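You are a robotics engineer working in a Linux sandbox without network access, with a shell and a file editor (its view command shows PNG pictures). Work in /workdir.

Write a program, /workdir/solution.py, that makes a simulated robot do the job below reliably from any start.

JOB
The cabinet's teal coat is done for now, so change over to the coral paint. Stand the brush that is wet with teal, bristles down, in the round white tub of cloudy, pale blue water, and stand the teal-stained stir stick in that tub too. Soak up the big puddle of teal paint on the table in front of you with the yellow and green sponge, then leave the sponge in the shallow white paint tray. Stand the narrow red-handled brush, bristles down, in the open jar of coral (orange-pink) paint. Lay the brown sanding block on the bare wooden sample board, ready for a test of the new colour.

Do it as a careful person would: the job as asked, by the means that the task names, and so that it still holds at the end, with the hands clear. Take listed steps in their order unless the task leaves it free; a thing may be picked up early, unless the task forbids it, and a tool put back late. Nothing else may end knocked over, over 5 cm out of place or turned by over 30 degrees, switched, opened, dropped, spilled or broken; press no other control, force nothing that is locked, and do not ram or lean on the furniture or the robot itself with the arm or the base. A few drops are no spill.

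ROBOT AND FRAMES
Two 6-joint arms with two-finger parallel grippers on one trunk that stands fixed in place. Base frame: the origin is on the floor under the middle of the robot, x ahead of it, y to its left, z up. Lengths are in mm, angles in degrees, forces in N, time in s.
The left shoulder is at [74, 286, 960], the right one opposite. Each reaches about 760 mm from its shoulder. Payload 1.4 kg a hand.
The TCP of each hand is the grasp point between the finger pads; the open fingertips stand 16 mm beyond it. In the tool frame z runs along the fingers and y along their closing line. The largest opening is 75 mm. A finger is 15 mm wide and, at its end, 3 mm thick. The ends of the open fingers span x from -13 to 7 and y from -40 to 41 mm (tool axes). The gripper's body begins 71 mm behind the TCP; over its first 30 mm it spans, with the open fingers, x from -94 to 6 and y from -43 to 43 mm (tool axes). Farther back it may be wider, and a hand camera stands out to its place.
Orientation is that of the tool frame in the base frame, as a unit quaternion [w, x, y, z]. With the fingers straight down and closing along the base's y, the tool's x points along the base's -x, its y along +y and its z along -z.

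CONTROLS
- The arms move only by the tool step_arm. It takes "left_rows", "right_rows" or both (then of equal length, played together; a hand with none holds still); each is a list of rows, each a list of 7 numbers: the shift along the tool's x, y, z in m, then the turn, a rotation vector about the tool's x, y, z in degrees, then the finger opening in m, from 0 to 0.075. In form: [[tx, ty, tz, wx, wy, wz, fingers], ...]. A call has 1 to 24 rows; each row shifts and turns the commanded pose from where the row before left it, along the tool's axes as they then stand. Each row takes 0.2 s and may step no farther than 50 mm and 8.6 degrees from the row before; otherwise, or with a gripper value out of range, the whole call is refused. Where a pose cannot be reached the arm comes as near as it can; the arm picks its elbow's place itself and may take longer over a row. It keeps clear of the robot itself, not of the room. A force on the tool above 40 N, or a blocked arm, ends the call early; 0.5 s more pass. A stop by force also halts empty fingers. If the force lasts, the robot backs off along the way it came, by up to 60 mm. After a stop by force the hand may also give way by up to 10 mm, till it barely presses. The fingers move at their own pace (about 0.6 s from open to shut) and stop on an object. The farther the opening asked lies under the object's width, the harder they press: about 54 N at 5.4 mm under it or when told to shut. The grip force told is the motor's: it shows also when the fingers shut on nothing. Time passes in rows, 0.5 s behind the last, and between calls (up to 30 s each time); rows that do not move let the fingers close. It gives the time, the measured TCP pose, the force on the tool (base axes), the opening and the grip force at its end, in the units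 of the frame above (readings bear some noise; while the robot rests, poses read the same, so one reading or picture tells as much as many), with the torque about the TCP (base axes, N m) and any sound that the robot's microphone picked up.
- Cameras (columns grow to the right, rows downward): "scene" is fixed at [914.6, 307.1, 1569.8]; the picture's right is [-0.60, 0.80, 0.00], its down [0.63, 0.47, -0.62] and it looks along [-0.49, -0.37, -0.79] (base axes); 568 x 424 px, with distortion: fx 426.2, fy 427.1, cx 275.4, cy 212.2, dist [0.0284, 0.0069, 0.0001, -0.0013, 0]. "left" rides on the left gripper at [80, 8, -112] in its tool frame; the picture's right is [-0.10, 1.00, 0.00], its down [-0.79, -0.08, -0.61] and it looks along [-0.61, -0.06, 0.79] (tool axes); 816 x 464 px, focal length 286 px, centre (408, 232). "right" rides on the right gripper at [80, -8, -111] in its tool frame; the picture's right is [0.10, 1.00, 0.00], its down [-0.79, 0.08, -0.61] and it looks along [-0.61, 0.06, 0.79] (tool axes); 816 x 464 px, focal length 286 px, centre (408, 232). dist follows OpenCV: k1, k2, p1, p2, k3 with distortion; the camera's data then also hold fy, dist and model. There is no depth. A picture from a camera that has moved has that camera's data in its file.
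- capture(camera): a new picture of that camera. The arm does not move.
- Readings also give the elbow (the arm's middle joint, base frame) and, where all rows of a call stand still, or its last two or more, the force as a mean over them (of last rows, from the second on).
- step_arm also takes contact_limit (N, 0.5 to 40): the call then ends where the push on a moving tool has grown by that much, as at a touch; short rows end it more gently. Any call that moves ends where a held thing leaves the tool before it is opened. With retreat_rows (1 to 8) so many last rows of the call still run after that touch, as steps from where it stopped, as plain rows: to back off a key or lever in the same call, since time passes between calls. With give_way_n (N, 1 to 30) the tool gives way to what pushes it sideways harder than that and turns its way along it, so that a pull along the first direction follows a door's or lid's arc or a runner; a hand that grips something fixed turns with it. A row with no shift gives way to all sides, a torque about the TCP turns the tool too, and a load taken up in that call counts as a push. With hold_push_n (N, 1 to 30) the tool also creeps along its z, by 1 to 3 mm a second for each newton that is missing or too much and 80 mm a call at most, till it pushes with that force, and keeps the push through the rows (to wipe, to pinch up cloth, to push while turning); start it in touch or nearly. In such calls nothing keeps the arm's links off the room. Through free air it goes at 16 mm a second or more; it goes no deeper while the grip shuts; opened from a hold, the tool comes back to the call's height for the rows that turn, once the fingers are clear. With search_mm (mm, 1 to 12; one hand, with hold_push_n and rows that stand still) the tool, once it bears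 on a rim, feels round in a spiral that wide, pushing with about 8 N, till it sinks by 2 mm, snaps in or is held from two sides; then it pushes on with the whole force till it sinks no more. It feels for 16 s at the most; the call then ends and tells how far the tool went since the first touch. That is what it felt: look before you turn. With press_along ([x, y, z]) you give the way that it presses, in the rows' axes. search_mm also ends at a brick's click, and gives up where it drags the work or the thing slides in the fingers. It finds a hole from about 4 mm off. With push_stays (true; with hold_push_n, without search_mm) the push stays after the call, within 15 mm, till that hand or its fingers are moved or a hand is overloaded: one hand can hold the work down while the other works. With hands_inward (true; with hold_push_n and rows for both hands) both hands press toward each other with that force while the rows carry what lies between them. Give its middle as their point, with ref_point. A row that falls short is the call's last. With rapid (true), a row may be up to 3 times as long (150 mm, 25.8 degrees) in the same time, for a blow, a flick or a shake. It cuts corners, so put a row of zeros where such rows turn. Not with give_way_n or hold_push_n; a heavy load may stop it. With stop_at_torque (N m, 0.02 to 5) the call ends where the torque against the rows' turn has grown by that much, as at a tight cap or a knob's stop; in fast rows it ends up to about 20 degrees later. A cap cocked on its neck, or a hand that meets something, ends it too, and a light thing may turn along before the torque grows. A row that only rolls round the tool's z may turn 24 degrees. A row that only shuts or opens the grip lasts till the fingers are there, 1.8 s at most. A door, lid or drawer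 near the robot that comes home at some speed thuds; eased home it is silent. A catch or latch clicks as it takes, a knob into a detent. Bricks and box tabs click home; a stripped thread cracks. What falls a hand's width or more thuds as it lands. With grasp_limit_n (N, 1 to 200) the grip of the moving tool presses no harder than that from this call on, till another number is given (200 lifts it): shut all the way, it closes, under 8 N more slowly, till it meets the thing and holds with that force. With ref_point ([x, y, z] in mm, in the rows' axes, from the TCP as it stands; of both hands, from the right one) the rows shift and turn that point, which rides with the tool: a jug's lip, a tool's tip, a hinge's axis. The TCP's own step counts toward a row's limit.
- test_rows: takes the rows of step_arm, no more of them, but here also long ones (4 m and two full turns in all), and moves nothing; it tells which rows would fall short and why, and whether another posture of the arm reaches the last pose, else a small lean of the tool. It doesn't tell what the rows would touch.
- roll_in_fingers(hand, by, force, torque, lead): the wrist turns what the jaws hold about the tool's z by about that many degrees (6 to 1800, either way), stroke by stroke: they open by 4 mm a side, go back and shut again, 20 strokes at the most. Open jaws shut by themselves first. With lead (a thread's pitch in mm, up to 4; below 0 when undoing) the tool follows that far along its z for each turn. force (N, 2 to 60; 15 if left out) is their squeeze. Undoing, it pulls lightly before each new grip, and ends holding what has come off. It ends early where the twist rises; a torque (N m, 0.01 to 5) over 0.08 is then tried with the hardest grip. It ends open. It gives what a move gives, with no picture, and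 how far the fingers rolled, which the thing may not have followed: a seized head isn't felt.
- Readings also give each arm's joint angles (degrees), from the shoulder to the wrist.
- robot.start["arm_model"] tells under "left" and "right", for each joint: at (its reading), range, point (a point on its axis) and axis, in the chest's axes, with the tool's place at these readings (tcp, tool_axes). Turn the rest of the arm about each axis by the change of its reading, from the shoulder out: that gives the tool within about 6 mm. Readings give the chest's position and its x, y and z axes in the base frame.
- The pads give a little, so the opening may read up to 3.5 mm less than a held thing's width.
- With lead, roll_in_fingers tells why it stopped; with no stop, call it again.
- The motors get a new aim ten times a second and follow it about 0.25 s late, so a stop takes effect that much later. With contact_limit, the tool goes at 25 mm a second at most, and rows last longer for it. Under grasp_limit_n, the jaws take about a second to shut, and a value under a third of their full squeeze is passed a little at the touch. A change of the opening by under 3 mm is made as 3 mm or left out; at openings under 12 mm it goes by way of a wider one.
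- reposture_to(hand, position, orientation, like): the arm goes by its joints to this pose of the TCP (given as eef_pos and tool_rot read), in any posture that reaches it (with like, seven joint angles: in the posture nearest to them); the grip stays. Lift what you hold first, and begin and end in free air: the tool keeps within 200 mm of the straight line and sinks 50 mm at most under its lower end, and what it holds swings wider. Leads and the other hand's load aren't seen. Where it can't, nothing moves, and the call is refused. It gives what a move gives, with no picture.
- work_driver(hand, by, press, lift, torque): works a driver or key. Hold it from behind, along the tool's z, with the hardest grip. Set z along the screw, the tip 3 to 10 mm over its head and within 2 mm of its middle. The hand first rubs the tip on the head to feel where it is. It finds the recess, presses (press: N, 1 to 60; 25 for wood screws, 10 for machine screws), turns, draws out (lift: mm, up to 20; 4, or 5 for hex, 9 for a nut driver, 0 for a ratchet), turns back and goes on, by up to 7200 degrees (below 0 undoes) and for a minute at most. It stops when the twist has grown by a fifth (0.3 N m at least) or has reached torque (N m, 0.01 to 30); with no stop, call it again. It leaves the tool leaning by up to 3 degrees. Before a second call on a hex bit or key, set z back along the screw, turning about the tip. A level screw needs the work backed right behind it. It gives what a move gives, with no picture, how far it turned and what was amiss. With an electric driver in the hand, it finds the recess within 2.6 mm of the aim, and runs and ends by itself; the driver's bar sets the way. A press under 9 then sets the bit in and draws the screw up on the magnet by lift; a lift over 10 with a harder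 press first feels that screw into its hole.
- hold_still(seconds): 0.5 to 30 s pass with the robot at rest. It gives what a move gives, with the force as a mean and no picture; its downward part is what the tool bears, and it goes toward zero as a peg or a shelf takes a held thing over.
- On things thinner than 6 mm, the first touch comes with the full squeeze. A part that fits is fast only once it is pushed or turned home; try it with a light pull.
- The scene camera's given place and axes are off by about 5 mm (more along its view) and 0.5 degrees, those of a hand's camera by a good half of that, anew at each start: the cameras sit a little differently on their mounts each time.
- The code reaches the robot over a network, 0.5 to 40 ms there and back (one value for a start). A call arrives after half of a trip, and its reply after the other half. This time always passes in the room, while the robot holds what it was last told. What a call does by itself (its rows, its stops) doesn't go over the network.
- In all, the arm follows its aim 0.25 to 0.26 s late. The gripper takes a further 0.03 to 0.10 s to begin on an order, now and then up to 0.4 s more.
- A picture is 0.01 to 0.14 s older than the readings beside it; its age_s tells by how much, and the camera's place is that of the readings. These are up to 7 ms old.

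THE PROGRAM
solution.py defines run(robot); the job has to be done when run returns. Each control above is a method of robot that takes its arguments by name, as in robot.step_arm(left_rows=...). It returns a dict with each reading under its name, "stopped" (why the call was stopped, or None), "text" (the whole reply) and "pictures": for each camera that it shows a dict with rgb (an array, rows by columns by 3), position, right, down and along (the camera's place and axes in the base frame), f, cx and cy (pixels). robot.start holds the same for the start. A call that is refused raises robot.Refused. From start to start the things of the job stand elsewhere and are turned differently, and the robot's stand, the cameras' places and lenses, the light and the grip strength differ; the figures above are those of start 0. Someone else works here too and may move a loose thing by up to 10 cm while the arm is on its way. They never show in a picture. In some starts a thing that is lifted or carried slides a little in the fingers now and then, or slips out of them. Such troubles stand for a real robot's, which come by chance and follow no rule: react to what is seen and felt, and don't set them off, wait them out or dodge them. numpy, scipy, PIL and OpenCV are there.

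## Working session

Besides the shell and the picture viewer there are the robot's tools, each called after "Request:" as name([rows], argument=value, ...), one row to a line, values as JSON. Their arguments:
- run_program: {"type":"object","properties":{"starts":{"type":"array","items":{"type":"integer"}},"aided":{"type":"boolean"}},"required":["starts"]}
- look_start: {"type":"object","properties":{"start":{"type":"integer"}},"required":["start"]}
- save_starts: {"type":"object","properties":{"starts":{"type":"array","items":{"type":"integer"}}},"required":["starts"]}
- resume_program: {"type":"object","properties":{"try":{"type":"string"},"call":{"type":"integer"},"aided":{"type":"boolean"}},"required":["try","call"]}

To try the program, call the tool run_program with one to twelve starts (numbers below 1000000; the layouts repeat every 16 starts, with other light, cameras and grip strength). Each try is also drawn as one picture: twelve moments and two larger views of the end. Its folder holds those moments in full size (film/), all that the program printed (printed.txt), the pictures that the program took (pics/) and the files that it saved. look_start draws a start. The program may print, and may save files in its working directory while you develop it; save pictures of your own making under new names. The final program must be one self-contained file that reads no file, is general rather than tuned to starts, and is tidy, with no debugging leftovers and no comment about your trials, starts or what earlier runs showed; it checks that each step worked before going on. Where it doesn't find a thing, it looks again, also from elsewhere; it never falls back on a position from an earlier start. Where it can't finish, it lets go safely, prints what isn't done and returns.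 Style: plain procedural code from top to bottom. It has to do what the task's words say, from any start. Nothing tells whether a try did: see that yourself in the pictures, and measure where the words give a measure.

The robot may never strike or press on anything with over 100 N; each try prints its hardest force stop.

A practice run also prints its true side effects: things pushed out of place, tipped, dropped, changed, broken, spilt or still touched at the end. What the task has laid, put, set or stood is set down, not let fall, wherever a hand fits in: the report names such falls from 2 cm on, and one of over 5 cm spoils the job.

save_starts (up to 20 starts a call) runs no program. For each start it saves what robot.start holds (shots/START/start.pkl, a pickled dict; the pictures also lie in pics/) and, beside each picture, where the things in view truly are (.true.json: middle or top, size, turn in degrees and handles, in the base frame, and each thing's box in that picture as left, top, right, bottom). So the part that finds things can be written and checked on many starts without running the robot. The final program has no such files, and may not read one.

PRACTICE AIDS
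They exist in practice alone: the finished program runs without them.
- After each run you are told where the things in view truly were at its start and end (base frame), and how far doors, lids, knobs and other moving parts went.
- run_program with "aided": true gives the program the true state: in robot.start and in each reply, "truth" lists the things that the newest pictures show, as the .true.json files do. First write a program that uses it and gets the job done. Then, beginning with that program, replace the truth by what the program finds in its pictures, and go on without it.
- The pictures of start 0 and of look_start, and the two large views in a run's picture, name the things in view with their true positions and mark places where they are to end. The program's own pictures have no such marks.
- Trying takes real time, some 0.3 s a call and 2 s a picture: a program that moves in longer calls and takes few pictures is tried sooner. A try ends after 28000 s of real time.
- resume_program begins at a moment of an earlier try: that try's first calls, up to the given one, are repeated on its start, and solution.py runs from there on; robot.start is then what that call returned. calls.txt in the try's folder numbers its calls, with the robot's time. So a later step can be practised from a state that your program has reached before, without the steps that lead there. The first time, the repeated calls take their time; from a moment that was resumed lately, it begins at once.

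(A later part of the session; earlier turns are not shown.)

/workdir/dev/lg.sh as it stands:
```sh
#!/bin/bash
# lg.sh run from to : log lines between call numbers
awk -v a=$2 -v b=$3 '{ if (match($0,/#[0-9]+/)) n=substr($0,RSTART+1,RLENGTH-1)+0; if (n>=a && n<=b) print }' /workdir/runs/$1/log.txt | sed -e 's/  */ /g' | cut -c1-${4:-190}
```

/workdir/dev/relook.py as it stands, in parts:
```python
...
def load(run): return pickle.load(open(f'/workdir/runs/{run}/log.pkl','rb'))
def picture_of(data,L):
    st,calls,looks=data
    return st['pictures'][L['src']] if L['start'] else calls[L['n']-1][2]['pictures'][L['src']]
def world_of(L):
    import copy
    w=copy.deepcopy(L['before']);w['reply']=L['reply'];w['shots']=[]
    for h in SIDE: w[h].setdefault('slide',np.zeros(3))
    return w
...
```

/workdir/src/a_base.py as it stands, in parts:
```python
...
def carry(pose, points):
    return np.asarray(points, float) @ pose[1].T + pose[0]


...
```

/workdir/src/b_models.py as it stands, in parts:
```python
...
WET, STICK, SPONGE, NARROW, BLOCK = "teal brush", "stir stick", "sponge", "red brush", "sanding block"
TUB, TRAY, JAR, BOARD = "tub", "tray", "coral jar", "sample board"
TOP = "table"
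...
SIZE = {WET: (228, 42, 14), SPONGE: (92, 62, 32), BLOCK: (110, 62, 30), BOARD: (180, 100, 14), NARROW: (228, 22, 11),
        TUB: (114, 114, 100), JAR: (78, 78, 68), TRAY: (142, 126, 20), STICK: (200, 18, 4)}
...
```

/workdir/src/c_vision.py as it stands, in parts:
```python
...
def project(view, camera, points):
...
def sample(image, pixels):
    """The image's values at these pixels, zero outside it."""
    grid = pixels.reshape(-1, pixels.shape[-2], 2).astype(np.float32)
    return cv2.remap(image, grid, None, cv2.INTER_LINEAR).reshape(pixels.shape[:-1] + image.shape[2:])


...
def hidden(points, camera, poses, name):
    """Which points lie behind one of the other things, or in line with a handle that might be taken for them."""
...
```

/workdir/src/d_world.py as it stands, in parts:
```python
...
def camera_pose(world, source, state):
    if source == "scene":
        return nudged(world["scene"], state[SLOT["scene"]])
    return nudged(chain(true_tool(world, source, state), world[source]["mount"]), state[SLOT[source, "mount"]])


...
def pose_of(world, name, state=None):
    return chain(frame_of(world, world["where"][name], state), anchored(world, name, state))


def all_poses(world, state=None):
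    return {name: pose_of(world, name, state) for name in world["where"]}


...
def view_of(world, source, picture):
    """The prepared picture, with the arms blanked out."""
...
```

Request:
run_program(starts=[13,18,20,21,22,23,24,25,26,27,28,31], aided=true)

```text
start 13: the program ran to its end; ended at 452 s after 214 calls; force stops 0; side effects: none; picture: runs/015_start13/film.png
truly, at the start (base frame, mm): wet paint brush middle [401.0, -243.0, 727.0], turned -95.0 degrees; brush water tub middle [675.0, -20.0, 770.0], turned -130.0 degrees; used stir stick middle [480.0, -280.0, 722.0], turned -90.0 degrees; wax sponge middle [529.0, -268.0, 736.0]; white paint tray middle [658.0, -257.0, 730.0], turned -106.0 degrees; sanding block middle [468.0, 142.0, 735.0], turned -59.0 degrees; bare sample board middle [684.0, 239.0, 727.0], turned 10.0 degrees; narrow paint brush middle [431.0, 337.0, 725.0], turned -91.0 degrees; coral paint jar middle [487.0, 14.0, 754.0], turned 79.0 degrees
truly, at the end (base frame, mm): wet paint brush middle [711.0, -47.0, 820.0], turned 143.0 degrees; brush water tub middle [675.0, -20.0, 770.0], turned -130.0 degrees; used stir stick middle [658.0, -61.0, 810.0], turned 60.0 degrees; wax sponge middle [663.0, -257.0, 740.0]; white paint tray middle [659.0, -257.0, 730.0], turned -106.0 degrees; sanding block middle [653.0, 250.0, 749.0], turned 8.0 degrees; bare sample board middle [684.0, 239.0, 727.0], turned 10.0 degrees; narrow paint brush middle [511.0, -27.0, 810.0], turned 121.0 degrees; coral paint jar middle [487.0, 14.0, 754.0], turned 79.0 degrees; coral paint jar lid middle [450.0, 750.0, 727.0], turned -90.0 degrees
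truly, parts that move: hair dryer switch slides from 0 (shut) to 26 (open) mm: -0 at the start, -0 to -0 on the way, -0 at the end

start 18: the program ran to its end; ended at 502 s after 229 calls; force stops 0; side effects: none; picture: runs/015_start18/film.png
truly, at the start (base frame, mm): wet paint brush middle [450.0, -238.0, 727.0], turned -90.0 degrees; brush water tub middle [680.0, -22.0, 770.0], turned 70.0 degrees; used stir stick middle [511.0, -337.0, 722.0], turned 81.0 degrees; wax sponge middle [594.0, -224.0, 736.0]; white paint tray middle [731.0, -267.0, 730.0], turned -86.0 degrees; sanding block middle [559.0, 344.0, 735.0], turned -102.0 degrees; bare sample board middle [770.0, 189.0, 727.0], turned 108.0 degrees; narrow paint brush middle [509.0, 155.0, 725.0], turned 174.0 degrees; coral paint jar middle [515.0, 24.0, 754.0], turned -129.0 degrees
truly, at the end (base frame, mm): wet paint brush middle [710.0, -59.0, 823.0], turned 130.0 degrees; brush water tub middle [680.0, -22.0, 770.0], turned 70.0 degrees; used stir stick middle [646.0, -47.0, 807.0], turned 9.0 degrees; wax sponge middle [732.0, -266.0, 740.0]; white paint tray middle [731.0, -267.0, 730.0], turned -86.0 degrees; sanding block middle [761.0, 219.0, 749.0], turned 178.0 degrees; bare sample board middle [770.0, 189.0, 727.0], turned 108.0 degrees; narrow paint brush middle [521.0, -25.0, 810.0], turned 97.0 degrees; coral paint jar middle [515.0, 24.0, 754.0], turned -129.0 degrees; cream paint jar lid middle [920.0, 90.0, 804.0], turned -80.0 degrees
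truly, parts that move: hair dryer switch slides from 0 (shut) to 26 (open) mm: -0 at the start, -0 to -0 on the way, -0 at the end

start 20: the program ran to its end; ended at 463 s after 221 calls; force stops 0; side effects: none; picture: runs/015_start20/film.png
truly, at the start (base frame, mm): wet paint brush middle [400.0, -188.0, 727.0], turned -90.0 degrees; brush water tub middle [688.0, 48.0, 770.0], turned -134.0 degrees; used stir stick middle [480.0, -230.0, 722.0], turned -90.0 degrees; wax sponge middle [536.0, -188.0, 736.0]; white paint tray middle [678.0, -175.0, 730.0], turned 90.0 degrees; sanding block middle [517.0, 263.0, 735.0], turned -94.0 degrees; bare sample board middle [690.0, 315.0, 727.0], turned -24.0 degrees; narrow paint brush middle [416.0, 209.0, 725.0], turned -93.0 degrees; coral paint jar middle [535.0, 92.0, 754.0], turned 78.0 degrees
truly, at the end (base frame, mm): wet paint brush middle [710.0, 9.0, 824.0], turned 120.0 degrees; brush water tub middle [688.0, 48.0, 770.0], turned -134.0 degrees; used stir stick middle [659.0, 11.0, 814.0], turned 49.0 degrees; wax sponge middle [680.0, -174.0, 740.0]; white paint tray middle [678.0, -175.0, 730.0], turned 90.0 degrees; sanding block middle [690.0, 315.0, 749.0], turned -13.0 degrees; bare sample board middle [690.0, 315.0, 727.0], turned -24.0 degrees; narrow paint brush middle [568.0, 58.0, 811.0], turned 135.0 degrees; coral paint jar middle [535.0, 92.0, 754.0], turned 78.0 degrees
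truly, parts that move: hair dryer switch slides from 0 (shut) to 26 (open) mm: -0 at the start, -0 to -0 on the way, -0 at the end; mirror door turns from 0 (shut) to 120 (open) degrees: 0 at the start, 0 to 0 on the way, 0 at the end

start 21: the simulator could not run this start; take another

start 22: the program did not end by itself; ended at 216 s after 108 calls; force stops 0; side effects: wax sponge is still touched; picture: runs/015_start22/film.png
truly, at the start (base frame, mm): wet paint brush middle [397.0, -176.0, 727.0], turned -87.0 degrees; brush water tub middle [685.0, -37.0, 770.0], turned -102.0 degrees; used stir stick middle [456.0, -331.0, 722.0], turned -85.0 degrees; wax sponge middle [538.0, -199.0, 736.0]; white paint tray middle [670.0, -190.0, 730.0], turned -90.0 degrees; sanding block middle [489.0, 298.0, 735.0], turned -65.0 degrees; bare sample board middle [670.0, 324.0, 727.0], turned 38.0 degrees; narrow paint brush middle [411.0, 349.0, 725.0], turned -89.0 degrees; coral paint jar middle [486.0, 84.0, 754.0], turned 160.0 degrees
truly, at the end (base frame, mm): wet paint brush middle [680.0, 7.0, 820.0], turned -84.0 degrees; brush water tub middle [685.0, -37.0, 770.0], turned -102.0 degrees; used stir stick middle [727.0, -43.0, 806.0], turned 137.0 degrees; wax sponge middle [459.0, -56.0, 774.0]; white paint tray middle [670.0, -190.0, 730.0], turned -90.0 degrees; sanding block middle [489.0, 298.0, 735.0], turned -65.0 degrees; bare sample board middle [670.0, 324.0, 727.0], turned 38.0 degrees; narrow paint brush middle [411.0, 349.0, 725.0], turned -89.0 degrees; coral paint jar middle [486.0, 84.0, 754.0], turned 160.0 degrees; open wax tin middle [675.0, -355.0, 735.0], turned -90.0 degrees; hair dryer middle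 [918.0, -33.0, 743.0], turned 92.0 degrees; flat screwdriver middle [870.0, -210.0, 735.0], turned -5.0 degrees
truly, parts that move: hair dryer switch slides from 0 (shut) to 26 (open) mm: -0 at the start, -0 to -0 on the way, -0 at the end

start 23: the program ran to its end; ended at 442 s after 222 calls; force stops 0; side effects: none; picture: runs/015_start23/film.png
truly, at the start (base frame, mm): wet paint brush middle [382.0, -255.0, 727.0], turned -72.0 degrees; brush water tub middle [640.0, -91.0, 770.0], turned 168.0 degrees; used stir stick middle [470.0, -422.0, 722.0], turned 12.0 degrees; wax sponge middle [520.0, -273.0, 736.0]; white paint tray middle [670.0, -240.0, 730.0], turned -90.0 degrees; sanding block middle [490.0, 137.0, 735.0], turned -79.0 degrees; bare sample board middle [667.0, 283.0, 727.0], turned -26.0 degrees; narrow paint brush middle [432.0, 256.0, 725.0], turned -169.0 degrees; coral paint jar middle [734.0, 54.0, 754.0], turned -42.0 degrees
truly, at the end (base frame, mm): wet paint brush middle [681.0, -108.0, 820.0], turned 157.0 degrees; brush water tub middle [640.0, -91.0, 770.0], turned 168.0 degrees; used stir stick middle [608.0, -123.0, 823.0], turned 40.0 degrees; wax sponge middle [669.0, -240.0, 740.0]; white paint tray middle [670.0, -240.0, 730.0], turned -90.0 degrees; sanding block middle [668.0, 285.0, 749.0], turned -26.0 degrees; bare sample board middle [667.0, 283.0, 727.0], turned -26.0 degrees; narrow paint brush middle [724.0, 6.0, 812.0], turned 78.0 degrees; coral paint jar middle [734.0, 54.0, 754.0], turned -42.0 degrees; coral paint jar lid middle [450.0, 750.0, 727.0], turned -90.0 degrees
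truly, parts that move: hair dryer switch slides from 0 (shut) to 26 (open) mm: -0 at the start, -0 to -0 on the way, -0 at the end; mirror door turns from 0 (shut) to 120 (open) degrees: 0 at the start, 0 to 0 on the way, 0 at the end

start 24: the program ran to its end; ended at 438 s after 214 calls; force stops 0; side effects: none; picture: runs/015_start24/film.png
truly, at the start (base frame, mm): wet paint brush middle [389.0, -289.0, 727.0], turned 88.0 degrees; brush water tub middle [631.0, -75.0, 770.0], turned 86.0 degrees; used stir stick middle [480.0, -280.0, 722.0], turned -90.0 degrees; wax sponge middle [544.0, -258.0, 736.0]; white paint tray middle [670.0, -240.0, 730.0], turned -90.0 degrees; sanding block middle [507.0, 271.0, 735.0], turned 157.0 degrees; bare sample board middle [703.0, 177.0, 727.0], turned -170.0 degrees; narrow paint brush middle [410.0, 246.0, 725.0], turned -93.0 degrees; coral paint jar middle [446.0, 50.0, 754.0], turned -43.0 degrees
truly, at the end (base frame, mm): wet paint brush middle [632.0, -33.0, 818.0], turned -92.0 degrees; brush water tub middle [631.0, -75.0, 770.0], turned 86.0 degrees; used stir stick middle [677.0, -74.0, 812.0], turned 167.0 degrees; wax sponge middle [675.0, -239.0, 740.0]; white paint tray middle [672.0, -240.0, 730.0], turned -90.0 degrees; sanding block middle [690.0, 173.0, 749.0], turned -170.0 degrees; bare sample board middle [703.0, 177.0, 727.0], turned -170.0 degrees; narrow paint brush middle [457.0, 3.0, 811.0], turned 103.0 degrees; coral paint jar middle [446.0, 50.0, 754.0], turned -43.0 degrees; coral paint jar lid middle [450.0, 750.0, 727.0], turned -90.0 degrees
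truly, parts that move: hair dryer switch slides from 0 (shut) to 26 (open) mm: -0 at the start, -0 to -0 on the way, -0 at the end

start 25: the program ran to its end; ended at 450 s after 219 calls; force stops 0; side effects: none; picture: runs/015_start25/film.png
truly, at the start (base frame, mm): wet paint brush middle [383.0, -190.0, 727.0], turned -83.0 degrees; brush water tub middle [610.0, -50.0, 770.0], turned -90.0 degrees; used stir stick middle [483.0, -248.0, 722.0], turned -91.0 degrees; wax sponge middle [546.0, -266.0, 736.0]; white paint tray middle [675.0, -216.0, 730.0], turned -87.0 degrees; sanding block middle [494.0, 265.0, 735.0], turned 128.0 degrees; bare sample board middle [683.0, 261.0, 727.0], turned 11.0 degrees; narrow paint brush middle [398.0, 221.0, 725.0], turned -90.0 degrees; coral paint jar middle [619.0, 83.0, 754.0], turned 142.0 degrees
truly, at the end (base frame, mm): wet paint brush middle [652.0, -58.0, 818.0], turned 170.0 degrees; brush water tub middle [610.0, -50.0, 770.0], turned -90.0 degrees; used stir stick middle [599.0, -95.0, 811.0], turned 57.0 degrees; wax sponge middle [680.0, -216.0, 740.0]; white paint tray middle [676.0, -216.0, 730.0], turned -86.0 degrees; sanding block middle [671.0, 258.0, 749.0], turned -170.0 degrees; bare sample board middle [683.0, 261.0, 727.0], turned 11.0 degrees; narrow paint brush middle [606.0, 39.0, 810.0], turned 72.0 degrees; coral paint jar middle [619.0, 83.0, 754.0], turned 142.0 degrees; open wax tin middle [675.0, -355.0, 735.0], turned -90.0 degrees
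truly, parts that move: hair dryer switch slides from 0 (shut) to 26 (open) mm: -0 at the start, -0 to -0 on the way, -0 at the end

start 26: the program ran to its end; ended at 537 s after 267 calls; force stops 0; side effects: none; picture: runs/015_start26/film.png
truly, at the start (base frame, mm): wet paint brush middle [450.0, -238.0, 727.0], turned -90.0 degrees; brush water tub middle [711.0, -98.0, 770.0], turned 176.0 degrees; used stir stick middle [479.0, -405.0, 722.0], turned 10.0 degrees; wax sponge middle [586.0, -277.0, 736.0]; white paint tray middle [720.0, -240.0, 730.0], turned -90.0 degrees; sanding block middle [552.0, 328.0, 735.0], turned -177.0 degrees; bare sample board middle [773.0, 225.0, 727.0], turned -13.0 degrees; narrow paint brush middle [421.0, 106.0, 725.0], turned 80.0 degrees; coral paint jar middle [681.0, 23.0, 754.0], turned 89.0 degrees
truly, at the end (base frame, mm): wet paint brush middle [668.0, -85.0, 824.0], turned -18.0 degrees; brush water tub middle [711.0, -98.0, 770.0], turned 176.0 degrees; used stir stick middle [672.0, -123.0, 812.0], turned 34.0 degrees; wax sponge middle [724.0, -238.0, 740.0]; white paint tray middle [720.0, -240.0, 730.0], turned -90.0 degrees; sanding block middle [749.0, 222.0, 749.0], turned 167.0 degrees; bare sample board middle [773.0, 225.0, 727.0], turned -13.0 degrees; narrow paint brush middle [643.0, -15.0, 814.0], turned 45.0 degrees; coral paint jar middle [681.0, 23.0, 754.0], turned 89.0 degrees
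truly, parts that move: hair dryer switch slides from 0 (shut) to 26 (open) mm: -0 at the start, -0 to -0 on the way, -0 at the end
Setback: the stir stick slipped out of the fingers

start 27: the program ran to its end; ended at 437 s after 210 calls; force stops 0; side effects: none; picture: runs/015_start27/film.png
truly, at the start (base frame, mm): wet paint brush middle [350.0, -288.0, 727.0], turned -90.0 degrees; brush water tub middle [605.0, -147.0, 770.0], turned -174.0 degrees; used stir stick middle [416.0, -323.0, 722.0], turned 95.0 degrees; wax sponge middle [502.0, -300.0, 736.0]; white paint tray middle [620.0, -290.0, 730.0], turned -90.0 degrees; sanding block middle [463.0, 172.0, 735.0], turned -99.0 degrees; bare sample board middle [624.0, 238.0, 727.0], turned 44.0 degrees; narrow paint brush middle [337.0, 71.0, 725.0], turned 115.0 degrees; coral paint jar middle [498.0, -22.0, 754.0], turned 167.0 degrees
truly, at the end (base frame, mm): wet paint brush middle [635.0, -117.0, 818.0], turned -135.0 degrees; brush water tub middle [605.0, -147.0, 770.0], turned -174.0 degrees; used stir stick middle [645.0, -172.0, 812.0], turned 145.0 degrees; wax sponge middle [621.0, -290.0, 740.0]; white paint tray middle [622.0, -290.0, 730.0], turned -90.0 degrees; sanding block middle [627.0, 239.0, 749.0], turned 44.0 degrees; bare sample board middle [624.0, 238.0, 727.0], turned 44.0 degrees; narrow paint brush middle [531.0, -56.0, 811.0], turned 134.0 degrees; coral paint jar middle [498.0, -22.0, 754.0], turned 167.0 degrees; open wax tin middle [625.0, -455.0, 735.0], turned -90.0 degrees; hair dryer middle [868.0, -133.0, 743.0], turned 92.0 degrees; coral paint jar lid middle [400.0, 700.0, 727.0], turned -90.0 degrees; flat screwdriver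 middle [820.0, -310.0, 735.0], turned -5.0 degrees; cream paint jar lid middle [820.0, 40.0, 804.0], turned -80.0 degrees; cream paint jar middle [820.0, 40.0, 764.0], turned -80.0 degrees
truly, parts that move: hair dryer switch slides from 0 (shut) to 26 (open) mm: -0 at the start, -0 to -0 on the way, -0 at the end; mirror door turns from 0 (shut) to 120 (open) degrees: 0 at the start, 0 to 0 on the way, 0 at the end

start 28: the simulator could not run this start; take another

start 31: the program ran to its end; ended at 453 s after 225 calls; force stops 0; side effects: none; picture: runs/015_start31/film.png
truly, at the start (base frame, mm): wet paint brush middle [400.0, -188.0, 727.0], turned -90.0 degrees; brush water tub middle [618.0, -40.0, 770.0], turned 175.0 degrees; used stir stick middle [480.0, -230.0, 722.0], turned -90.0 degrees; wax sponge middle [540.0, -208.0, 736.0]; white paint tray middle [676.0, -213.0, 730.0], turned 2.0 degrees; sanding block middle [409.0, 178.0, 735.0], turned 0.0 degrees; bare sample board middle [642.0, 277.0, 727.0], turned 125.0 degrees; narrow paint brush middle [372.0, 334.0, 725.0], turned -106.0 degrees; coral paint jar middle [459.0, 59.0, 754.0], turned 178.0 degrees
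truly, at the end (base frame, mm): wet paint brush middle [642.0, -4.0, 819.0], turned -123.0 degrees; brush water tub middle [618.0, -40.0, 770.0], turned 175.0 degrees; used stir stick middle [662.0, -53.0, 811.0], turned 160.0 degrees; wax sponge middle [673.0, -213.0, 740.0]; white paint tray middle [676.0, -213.0, 730.0], turned 2.0 degrees; sanding block middle [646.0, 276.0, 749.0], turned -46.0 degrees; bare sample board middle [642.0, 277.0, 727.0], turned 125.0 degrees; narrow paint brush middle [470.0, 12.0, 810.0], turned 103.0 degrees; coral paint jar middle [459.0, 59.0, 754.0], turned 178.0 degrees
truly, parts that move: hair dryer switch slides from 0 (shut) to 26 (open) mm: -0 at the start, -0 to -0 on the way, -0 at the end
Setback: the teal brush needs another grasp
```

```bash
cd /workdir; ls runs/015_start22 runs/015_start21 runs/015_start28; cat runs/015_start22/printed.txt | tail; tail -12 runs/015_start22/log.txt | cut -c1-200; tail -5 runs/015_start22/calls.txt | cut -c1-300; grep -h END runs/015_start*/log.txt; grep -n '!!' runs/015_start*/log.txt | cut -c1-170 | sed 's/  */ /g'
```

```text
runs/015_start21:
log.txt
pics
printed.txt
solution.py

runs/015_start22:
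calls.txt
film
film.png
log.txt
pics
printed.txt
solution.py

runs/015_start28:
log.txt
pics
printed.txt
solution.py
  #98 t193 settle right 2 to [ 533. -199.  741.] err [-0.1  0.2  0. ] 0.3deg op 75
  #99 t195 set_grip right 0.0 -> 50.2 6N
     track 1.00 [0. 0. 0.]
  #101 t197 look right tray 0.74/0.6
        ~ sponge EST right c[535, -200, 735] yaw 102 tilt 0 TRUE c[540, -199, 736] yaw None tilt None z 752.0
  #102 t200 line right to [ 533. -199.  801.] err [-2.2 -0.4  0.4] 0.5deg op 50
     track 0.85 [ 1.5  2.3 -0.3]
  #103 t200 look right tray 0.95/0.7
        ~ sponge EST right c[531, -199, 794] yaw 102 tilt 1 TRUE c[536, -198, 795] yaw None tilt None z 812.0
  #104 t200 look scene spoe 0.92/0.5 sank 1.00/1.0 samd 1.00/1.0 redh 1.00/1.0 tubb 0.77/0.6 corr 0.67/1.0 tray 0.99/0.7
 #104 t200 take right sponge grasp [-0.   0.  20.8] [-6.2  0.  -7.9]
  #107 t216 travel right to [459. -55. 783.] err [-3.2  0.9 -1.9] 0.2deg op 50
104 200.5 s capture
105 209.1 s step_arm
106 214.4 s step_arm
107 215.6 s step_arm
108 215.6 s capture
END calls 214 real 2025 cpu 154
END calls 229 real 2147 cpu 189
END calls 221 real 2043 cpu 157
END calls 222 real 2379 cpu 141
END calls 214 real 2003 cpu 153
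END calls 219 real 2034 cpu 153
END calls 267 real 2232 cpu 181
END calls 210 real 2028 cpu 148
END calls 225 real 2040 cpu 149
runs/015_start13/log.txt:183: #112 t234 paint_left right !!LEFT 0 of 3109
runs/015_start13/log.txt:186: !!SLIDE 0.69 [-0.3 3.2 -0.7]
runs/015_start13/log.txt:291: !!SLIDE 0.62 [ 8. 6.9 -4.5]
runs/015_start18/log.txt:46: !!SLIDE 0.64 [-0.7 2.1 -5. ]
runs/015_start18/log.txt:190: !!SLIDE 0.31 [ 1.1 0.7 -3.1]
runs/015_start18/log.txt:199: !!SLIDE 0.34 [ 0.4 1.1 -3.2]
runs/015_start18/log.txt:203: #116 t236 paint_left right !!LEFT 0 of 2995
runs/015_start18/log.txt:206: !!SLIDE 0.47 [0.4 2.9 0.6]
runs/015_start20/log.txt:180: #113 t228 paint_left right !!LEFT 0 of 3029
runs/015_start21/log.txt:179: #118 t234 paint_left right !!LEFT 0 of 2983
runs/015_start23/log.txt:166: !!SLIDE 0.72 [0.7 4.9 2.2]
runs/015_start23/log.txt:179: #117 t221 paint_left right !!LEFT 2 of 2149
runs/015_start24/log.txt:167: !!SLIDE 0.58 [-0. 6.6 1.2]
runs/015_start24/log.txt:180: #111 t221 paint_left right !!LEFT 0 of 3130
runs/015_start24/log.txt:183: !!SLIDE 0.80 [-0.2 3.1 -1.3]
runs/015_start25/log.txt:161: !!SLIDE 0.70 [1.6 4.5 0.6]
runs/015_start25/log.txt:180: #113 t221 paint_left right !!LEFT 0 of 2556
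runs/015_start26/log.txt:46: !!SLIDE 0.37 [ 0. -0. 0.1]
runs/015_start26/log.txt:53: !!SLIDE 0.37 [-0.5 0.9 -0.4]
runs/015_start26/log.txt:103: !!STOP call 59 stopped in row 5 (right hand): the held thing left the tool; the commanded pose is now the measured one
runs/015_start26/log.txt:104: !!SETBACK #59 travel the stir stick slipped out of the fingers
runs/015_start26/log.txt:249: !!SLIDE 0.42 [1.9 0.8 1.1]
runs/015_start26/log.txt:262: #164 t308 paint_left right !!LEFT 0 of 1907
runs/015_start26/log.txt:265: !!SLIDE 0.42 [ 0.7 1.3 -1.3]
runs/015_start27/log.txt:180: #108 t210 paint_left right !!LEFT 0 of 3095
runs/015_start28/log.txt:40: !!STOP call 20 stopped in row 7 (right hand): the held thing left the tool; the commanded pose is now the measured one
runs/015_start28/log.txt:41: !!SETBACK #20 line the teal brush slipped out of the fingers
runs/015_start28/log.txt:206: #130 t249 paint_left right !!LEFT 21 of 1441
runs/015_start28/log.txt:221: #140 t276 paint_left right !!LEFT 0 of 1441
runs/015_start31/log.txt:29: !!MOVED call 11 teal brush [400.0, -188.0, 727.0] -> [430.0, -119.0, 727.0]
runs/015_start31/log.txt:34: !!SETBACK #12 take the teal brush needs another grasp
runs/015_start31/log.txt:197: #124 t239 paint_left right !!LEFT 0 of 1010
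```

```bash
cd /workdir; for r in 21 22 28; do echo == $r; tail -3 runs/015_start$r/log.txt | cut -c1-200; cat runs/015_start$r/printed.txt | tail -5; ls -la --time-style=full-iso runs/015_start$r | tail -7; ls runs/015_start$r/pics | tail -3; done; for r in 13 18 20 23; do ls -la --time-style=full-iso runs/015_start$r/log.pkl; done; free -m; df -h /workdir | tail -1; du -sh runs; cat /sys/fs/cgroup/memory.max /sys/fs/cgroup/memory.peak /sys/fs/cgroup/memory.events 2>/dev/null; dmesg 2>/dev/null | tail -5
```

```text
== 21
        ~ red brush EST left c[427, 177, 784] yaw -105 tilt 1 TRUE c[420, 174, 783] yaw -104.0 tilt 1 z [778.0, 789.0]
  #157 t306 look scene spoe 1.00/1.0 sank 0.96/1.0 samd 0.99/1.0 redh 0.96/0.8 tubb 0.88/0.5 corr 1.00/0.6 tray 1.00/0.8
 #157 t306 take left red brush grasp [-35.   0.  16.] [ -0.   0. -10.]
drwxr-xr-x  4 agent agent  4096 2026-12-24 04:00:48.455121097 +0000 .
drwxr-xr-x 47 agent agent  4096 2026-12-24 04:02:16.203117156 +0000 ..
drwxr-xr-x  2 agent agent 12288 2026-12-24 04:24:00.903058563 +0000 .link
-rw-r--r--  1 agent agent 19327 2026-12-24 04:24:01.603058532 +0000 log.txt
drwxr-xr-x  2 agent agent  4096 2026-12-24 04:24:00.903058563 +0000 pics
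-rw-r--r--  1 agent agent     0 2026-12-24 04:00:47.332588407 +0000 printed.txt
-rw-r--r--  1 agent agent 88554 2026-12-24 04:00:46.808090088 +0000 solution.py
177_left.png
178_scene.json
178_scene.png
== 22
  #104 t200 look scene spoe 0.92/0.5 sank 1.00/1.0 samd 1.00/1.0 redh 1.00/1.0 tubb 0.77/0.6 corr 0.67/1.0 tray 0.99/0.7
 #104 t200 take right sponge grasp [-0.   0.  20.8] [-6.2  0.  -7.9]
  #107 t216 travel right to [459. -55. 783.] err [-3.2  0.9 -1.9] 0.2deg op 50
-rw-r--r--  1 agent agent    2078 1970-01-01 00:00:00.000000000 +0000 calls.txt
drwxr-xr-x  2 agent agent    4096 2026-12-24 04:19:27.227070854 +0000 film
-rw-r--r--  1 agent agent 1381740 1970-01-01 00:00:00.000000000 +0000 film.png
-rw-r--r--  1 agent agent   13647 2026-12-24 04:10:18.063095516 +0000 log.txt
drwxr-xr-x  2 agent agent    4096 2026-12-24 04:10:20.009829743 +0000 pics
-rw-r--r--  1 agent agent       0 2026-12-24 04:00:45.265938178 +0000 printed.txt
-rw-r--r--  1 agent agent   88554 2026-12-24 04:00:44.729741327 +0000 solution.py
124_scene.png
129_right.json
129_right.png
== 28
  #144 t288 line right to [ 629. -241.  765.] err [-2.2 -0.7  0.5] 0.3deg op 46
  #146 t290 settle right 2 to [ 629. -241.  765.] err [ 1.3  0.6 -0.6] 0.3deg op 46
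     track 0.67 [ 0.3  3.1 -0.9]
Setback: the teal brush slipped out of the fingers
drwxr-xr-x  4 agent agent  4096 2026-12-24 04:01:28.599119294 +0000 .
drwxr-xr-x 47 agent agent  4096 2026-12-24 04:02:16.203117156 +0000 ..
drwxr-xr-x  2 agent agent 12288 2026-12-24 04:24:02.087058510 +0000 .link
-rw-r--r--  1 agent agent 19122 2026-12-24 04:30:42.383040533 +0000 log.txt
drwxr-xr-x  2 agent agent  4096 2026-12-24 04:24:02.083058510 +0000 pics
-rw-r--r--  1 agent agent    51 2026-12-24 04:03:22.095114197 +0000 printed.txt
-rw-r--r--  1 agent agent 88554 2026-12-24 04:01:27.283585934 +0000 solution.py
165_scene.png
169_right.json
169_right.png
-rw-r--r-- 1 agent agent 104139832 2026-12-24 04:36:05.415026026 +0000 runs/015_start13/log.pkl
-rw-r--r-- 1 agent agent 116952321 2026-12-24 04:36:35.439024678 +0000 runs/015_start18/log.pkl
-rw-r--r-- 1 agent agent 103088933 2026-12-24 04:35:32.931027485 +0000 runs/015_start20/log.pkl
-rw-r--r-- 1 agent agent 101246207 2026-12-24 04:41:52.803010426 +0000 runs/015_start23/log.pkl
               total        used        free      shared  buff/cache   available
Mem:            3984         366        3202          13         645        3618
Swap:              0           0           0
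/dev/vda        252G  5.9G   76G   8% /
3.9G	runs
```

```bash
cd /workdir; dev/lg.sh 015_start26 52 70 170 | grep -v suspects; echo; dev/lg.sh 015_start28 17 28 170
```

```text
 #52 t106 settle right 2 to [ 437. -410. 734.] err [ 0.9 -0.4 1.6] 0.2deg op 44
 #53 t107 set_grip right 0.0 -> 16.8 60N
 track 1.00 [0. 0. 0.]
 #55 t109 look right samd 1.00/0.2 corr 1.00/0.5
 ~ stir stick EST right c[492, -399, 722] yaw 11 tilt 0 TRUE c[479, -405, 722] yaw 9.0 tilt 0 z [720.0, 724.0]
 #56 t112 line right to [ 437. -410. 796.] err [-1. -0.8 -0.2] 0.1deg op 17
 track 0.98 [0. 0. 0.]
 #57 t112 look right spoe 0.67/0.1 samd 0.94/0.5 corr 0.87/1.0
 ~ stir stick EST right c[489, -400, 782] yaw 11 tilt 0 TRUE c[477, -405, 781] yaw 10.0 tilt 1 z [778.0, 784.0]
 #58 t112 look scene spoe 0.99/1.0 sank 0.96/1.0 samd 0.68/1.0 redh 0.97/1.0 tubb 0.78/0.7 corr 1.00/0.5 tray 1.00/0.9 stik 0.90/0.5
 #58 t112 take right stir stick grasp [-55. -0. 16.] [ 0. 0. -10.]
 !!STOP call 59 stopped in row 5 (right hand): the held thing left the tool; the commanded pose is now the measured one
 !!SETBACK #59 travel the stir stick slipped out of the fingers
 #60 t117 set_grip right 20.0 -> 19.9 0N
 #61 t120 line right to [ 436. -411. 934.] err [ 0.8 0.3 -0.1] 0.2deg op 20
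#62 t121 withdraw -> None
 #63 t121 look scene False spoe 0.99/1.0 sank 0.97/1.0 samd 0.68/1.0 redh 0.97/1.0 tubb 0.77/0.7 corr 1.00/0.5 tray 1.00/1.0
 ~ tub EST table c[718, -88, 770] yaw 0 tilt 0 TRUE c[711, -98, 770] yaw 176.0 tilt 0 z [720.0, 820.0]
 #63 t121 locate tub False -> True
 search stir stick True -> (array([ 472., -403., 722.]), 10) TRUE c[461, -410, 722] yaw 10.0 tilt 0 z [720.0, 724.0]
 #64 t121 look scene True spoe 0.99/1.0 sank 0.97/1.0 samd 0.68/1.0 redh 0.97/1.0 tubb 0.76/0.7 corr 1.00/0.5 tray 1.00/0.9 stik 0.82/1.0
 ~ stir stick EST table c[472, -403, 722] yaw 10 tilt 0 TRUE c[461, -410, 722] yaw 10.0 tilt 0 z [720.0, 724.0]
 #64 t121 locate stir stick True -> True
 #64 t121 plan stir stick -> ('stir stick', 'table', 'right')
 #65 t130 travel right to [ 418. -413. 814.] err [-0.8 -0.2 -2.2] 0.3deg op 74
 #66 t130 look right corr 1.00/0.5 stik 0.84/1.0
 ~ stir stick EST table c[473, -404, 722] yaw 11 tilt 0 TRUE c[461, -410, 722] yaw 10.0 tilt 0 z [720.0, 724.0]
 #67 t132 line right to [ 419. -414. 749.] err [-0.5 0.7 -1.5] 0.2deg op 44
 search stir stick False -> (array([ 473., -404., 722.]), 11) TRUE c[461, -410, 722] yaw 10.0 tilt 0 z [720.0, 724.0]
 #68 t132 look right stik 0.78/0.6
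 ~ stir stick EST table c[473, -404, 722] yaw 11 tilt 0 TRUE c[461, -410, 722] yaw 10.0 tilt 0 z [720.0, 724.0]
 #69 t134 line right to [ 419. -414. 749.] err [-2.3 0.7 -0.9] 0.6deg op 44

 #17 t42 set_grip right 0.0 -> 23.3 60N
 track 1.00 [0. 0. 0.]
 #19 t43 look right spoe 1.00/0.2 samd 1.00/0.5 stik 0.88/0.2
 ~ teal brush EST right c[345, -238, 727] yaw -89 tilt 0 TRUE c[349, -238, 727] yaw -89.0 tilt 0 z [720.0, 734.0]
 !!STOP call 20 stopped in row 7 (right hand): the held thing left the tool; the commanded pose is now the measured one
 !!SETBACK #20 line the teal brush slipped out of the fingers
 #21 t48 set_grip right 20.0 -> 20.0 0N
 #22 t50 line right to [ 347. -188. 884.] err [ 0.5 -0.7 0.4] 0.1deg op 20
#23 t51 withdraw -> None
 #24 t51 look scene False spoe 0.79/1.0 sank 1.00/1.0 samd 1.00/1.0 redh 0.99/1.0 tubb 0.81/1.0 corr 1.00/1.0 tray 1.00/1.0 stik 0.88/1.0
 ~ tub EST table c[625, -103, 770] yaw 0 tilt 0 TRUE c[630, -107, 770] yaw -86.0 tilt 0 z [720.0, 820.0]
 #24 t51 locate tub False -> True
 search teal brush True -> (array([ 349., -228., 727.]), -88) TRUE c[351, -229, 727] yaw -89.0 tilt 0 z [719.0, 734.0]
 #25 t51 look scene True spoe 0.83/1.0 sank 1.00/1.0 samd 1.00/1.0 redh 0.99/1.0 tubb 0.80/1.0 corr 1.00/1.0 tray 1.00/1.0 stik 0.87/1.0 teah 0.94/1.0
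 ~ teal brush EST table c[349, -228, 727] yaw -88 tilt 0 TRUE c[351, -229, 727] yaw -89.0 tilt 0 z [719.0, 734.0]
 #25 t51 locate teal brush True -> True
 #25 t51 plan teal brush -> ('teal brush', 'tub', 'right')
 #26 t58 travel right to [ 347. -178. 824.] err [ 1.6 0.8 -0.3] 0.2deg op 75
 #27 t58 look right spoe 0.82/0.7 samd 0.73/0.1 tray 0.58/0.3 stik 0.83/0.4 teah 0.87/0.7
 ~ teal brush EST table c[348, -227, 727] yaw -88 tilt 0 TRUE c[351, -229, 727] yaw -89.0 tilt 0 z [719.0, 734.0]
 #28 t61 line right to [ 346. -177. 759.] err [-2.4 -1.2 0.3] 0.2deg op 51
```

View /workdir/runs/015_start26/film.png

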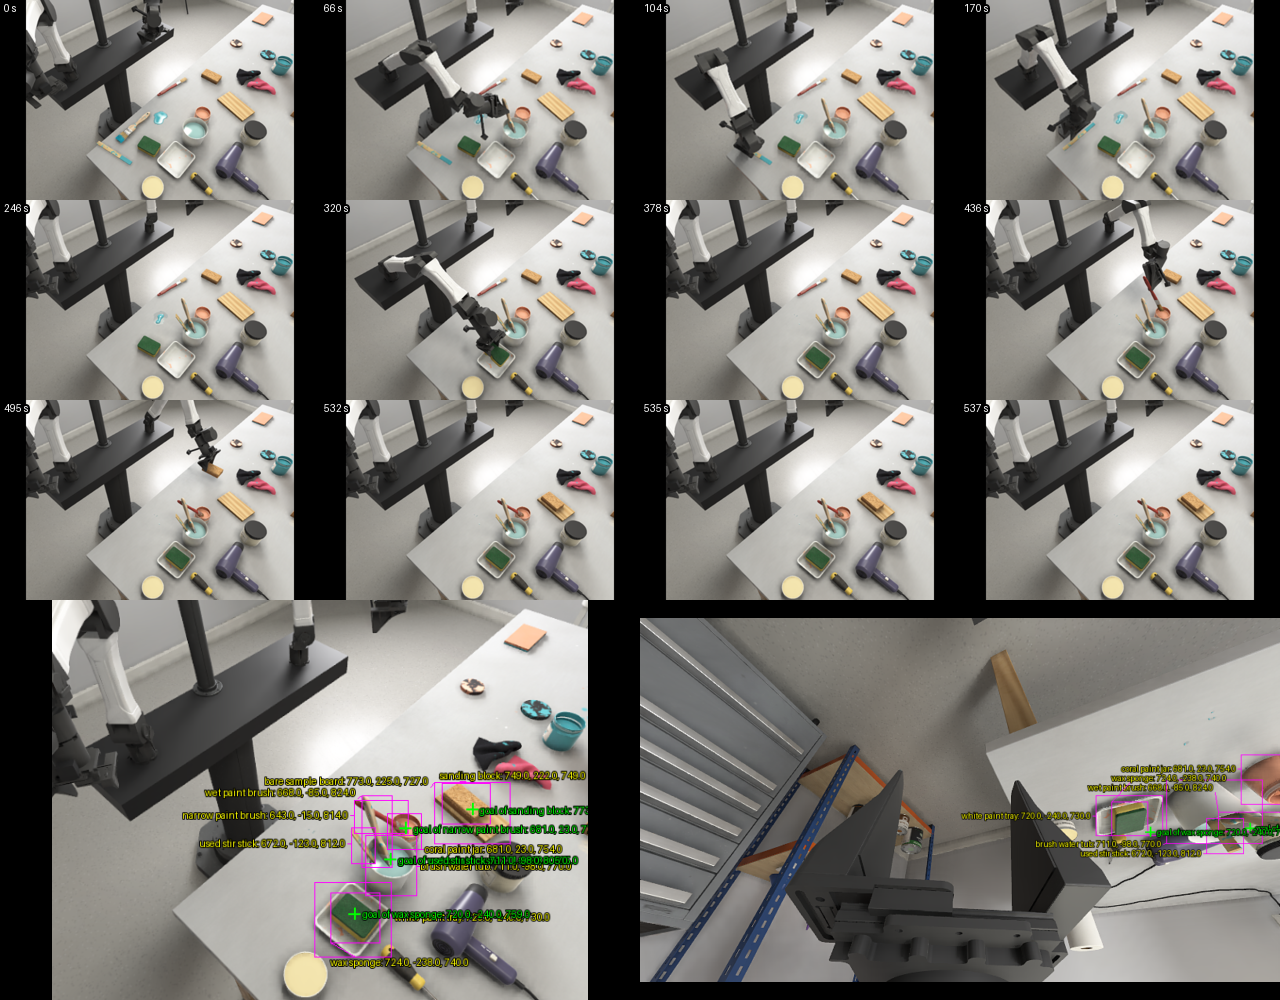

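```bash
cd /workdir; export OMP_NUM_THREADS=1; cat > dev/t1.py <<'P'
import sys
sys.argv=['x'];__name__='x'
exec(open('/workdir/dev/relook.py').read())
for run in sorted(glob.glob('runs/01[45]_*/log.pkl')):
    run=run.split('/')[1];data=load(run);o=[]
    Ls=[l for l in data[2] if l['before']['where'].get(BLOCK)==TOP and BLOCK in l['wanted']][:3]+[l for l in data[2] if l['src']=='left' and l['before']['where'].get(BLOCK)==BOARD][:2]
    for L in Ls:
        w=world_of(L);w.update(L['after']);pic=picture_of(data,L);v=view_of(w,L['src'],pic);cam=camera_pose(w,L['src'],w['mean']);s=L['src'][0]
        for n,(a,b) in ((BLOCK,(40,20)),(BOARD,(80,40))):
            P=carry(pose_of(w,n),[(x,y,SIZE[n][2]) for x in np.linspace(-a,a,15) for y in np.linspace(-b,b,9)]);u=project(v,cam,P)
            ok=(sample(v['open'],u[None])[0]>.9)&~hidden(P,cam,all_poses(w),n)
            if ok.sum()<15: s+=' -';continue
            lv=sample(v['levels'],u[None])[0][ok];red=lv[:,1]/(lv[:,0]+.02);hue=np.degrees(np.arctan2(lv[:,2],lv[:,1]))
            s+=' %2.0f/%2.0f'%(np.median(red)*100,np.median(hue))
        o.append(s)
    print(run[4:],' | '.join(o))
P
python dev/t1.py
```

```text
start0 s 23/63 16/67 | l 24/63 - | l 25/62 - | l 24/63 17/67 | l  2/63 22/63
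start1 s 23/63 15/67 | l 24/62 17/67 | l 24/62 17/66 | l 24/63 - | l  9/62 22/63
start10 s 13/72  0/89 | l 16/70  0/89 | l 22/63  1/87 | l 23/63 18/66 | l  8/79  9/77
start14 s 23/63 15/67 | l 23/63 18/67 | l 23/63 17/67 | l 23/63 19/66 | l 23/63 19/66
start2 s 23/63 16/67 | l 24/63 - | l 23/62 - | l 23/63 17/66 | l 23/63 18/66
start3 s 24/63 13/67 | l 25/62 19/66 | l 26/62 18/66 | l 24/63 - | l 23/63 17/66
start13 s 22/63 11/73 | l 25/62 15/68 | l 26/62 14/68 | l 24/63 16/67 | l 22/63 19/66
start18 s 22/63 15/68 | l 24/62 - | l 23/62 - | l 23/63 18/66 | l 22/63 17/66
start20 s 23/63 15/67 | l 24/63 - | l 25/62 - | l 23/63 - | l 23/63 17/66
start23 s 24/62 14/66 | l 24/63 - | l 24/62 - | l 23/63 - | l 24/63 18/66
start24 s 23/63 16/67 | l 23/63 16/67 | l 23/63  9/74 | l 23/63 - | l 23/63 19/66
start25 s 23/63 12/71 | l 20/66  3/84 | l 23/63  1/88 | l 23/63 - | l 15/69 19/66
start26 s 22/63 14/67 | l 23/63 14/68 | l 22/63 12/70 | l 22/63 18/66 | l 22/63 18/66
start27 s 23/63 12/68 | l 24/63 - | l 25/62 16/67 | l 24/63 - | l 23/63 19/66
start31 s 23/63 14/68 | l 24/63 14/69 | l 24/63 14/68 | l 24/63 - | l 22/63 18/66
```

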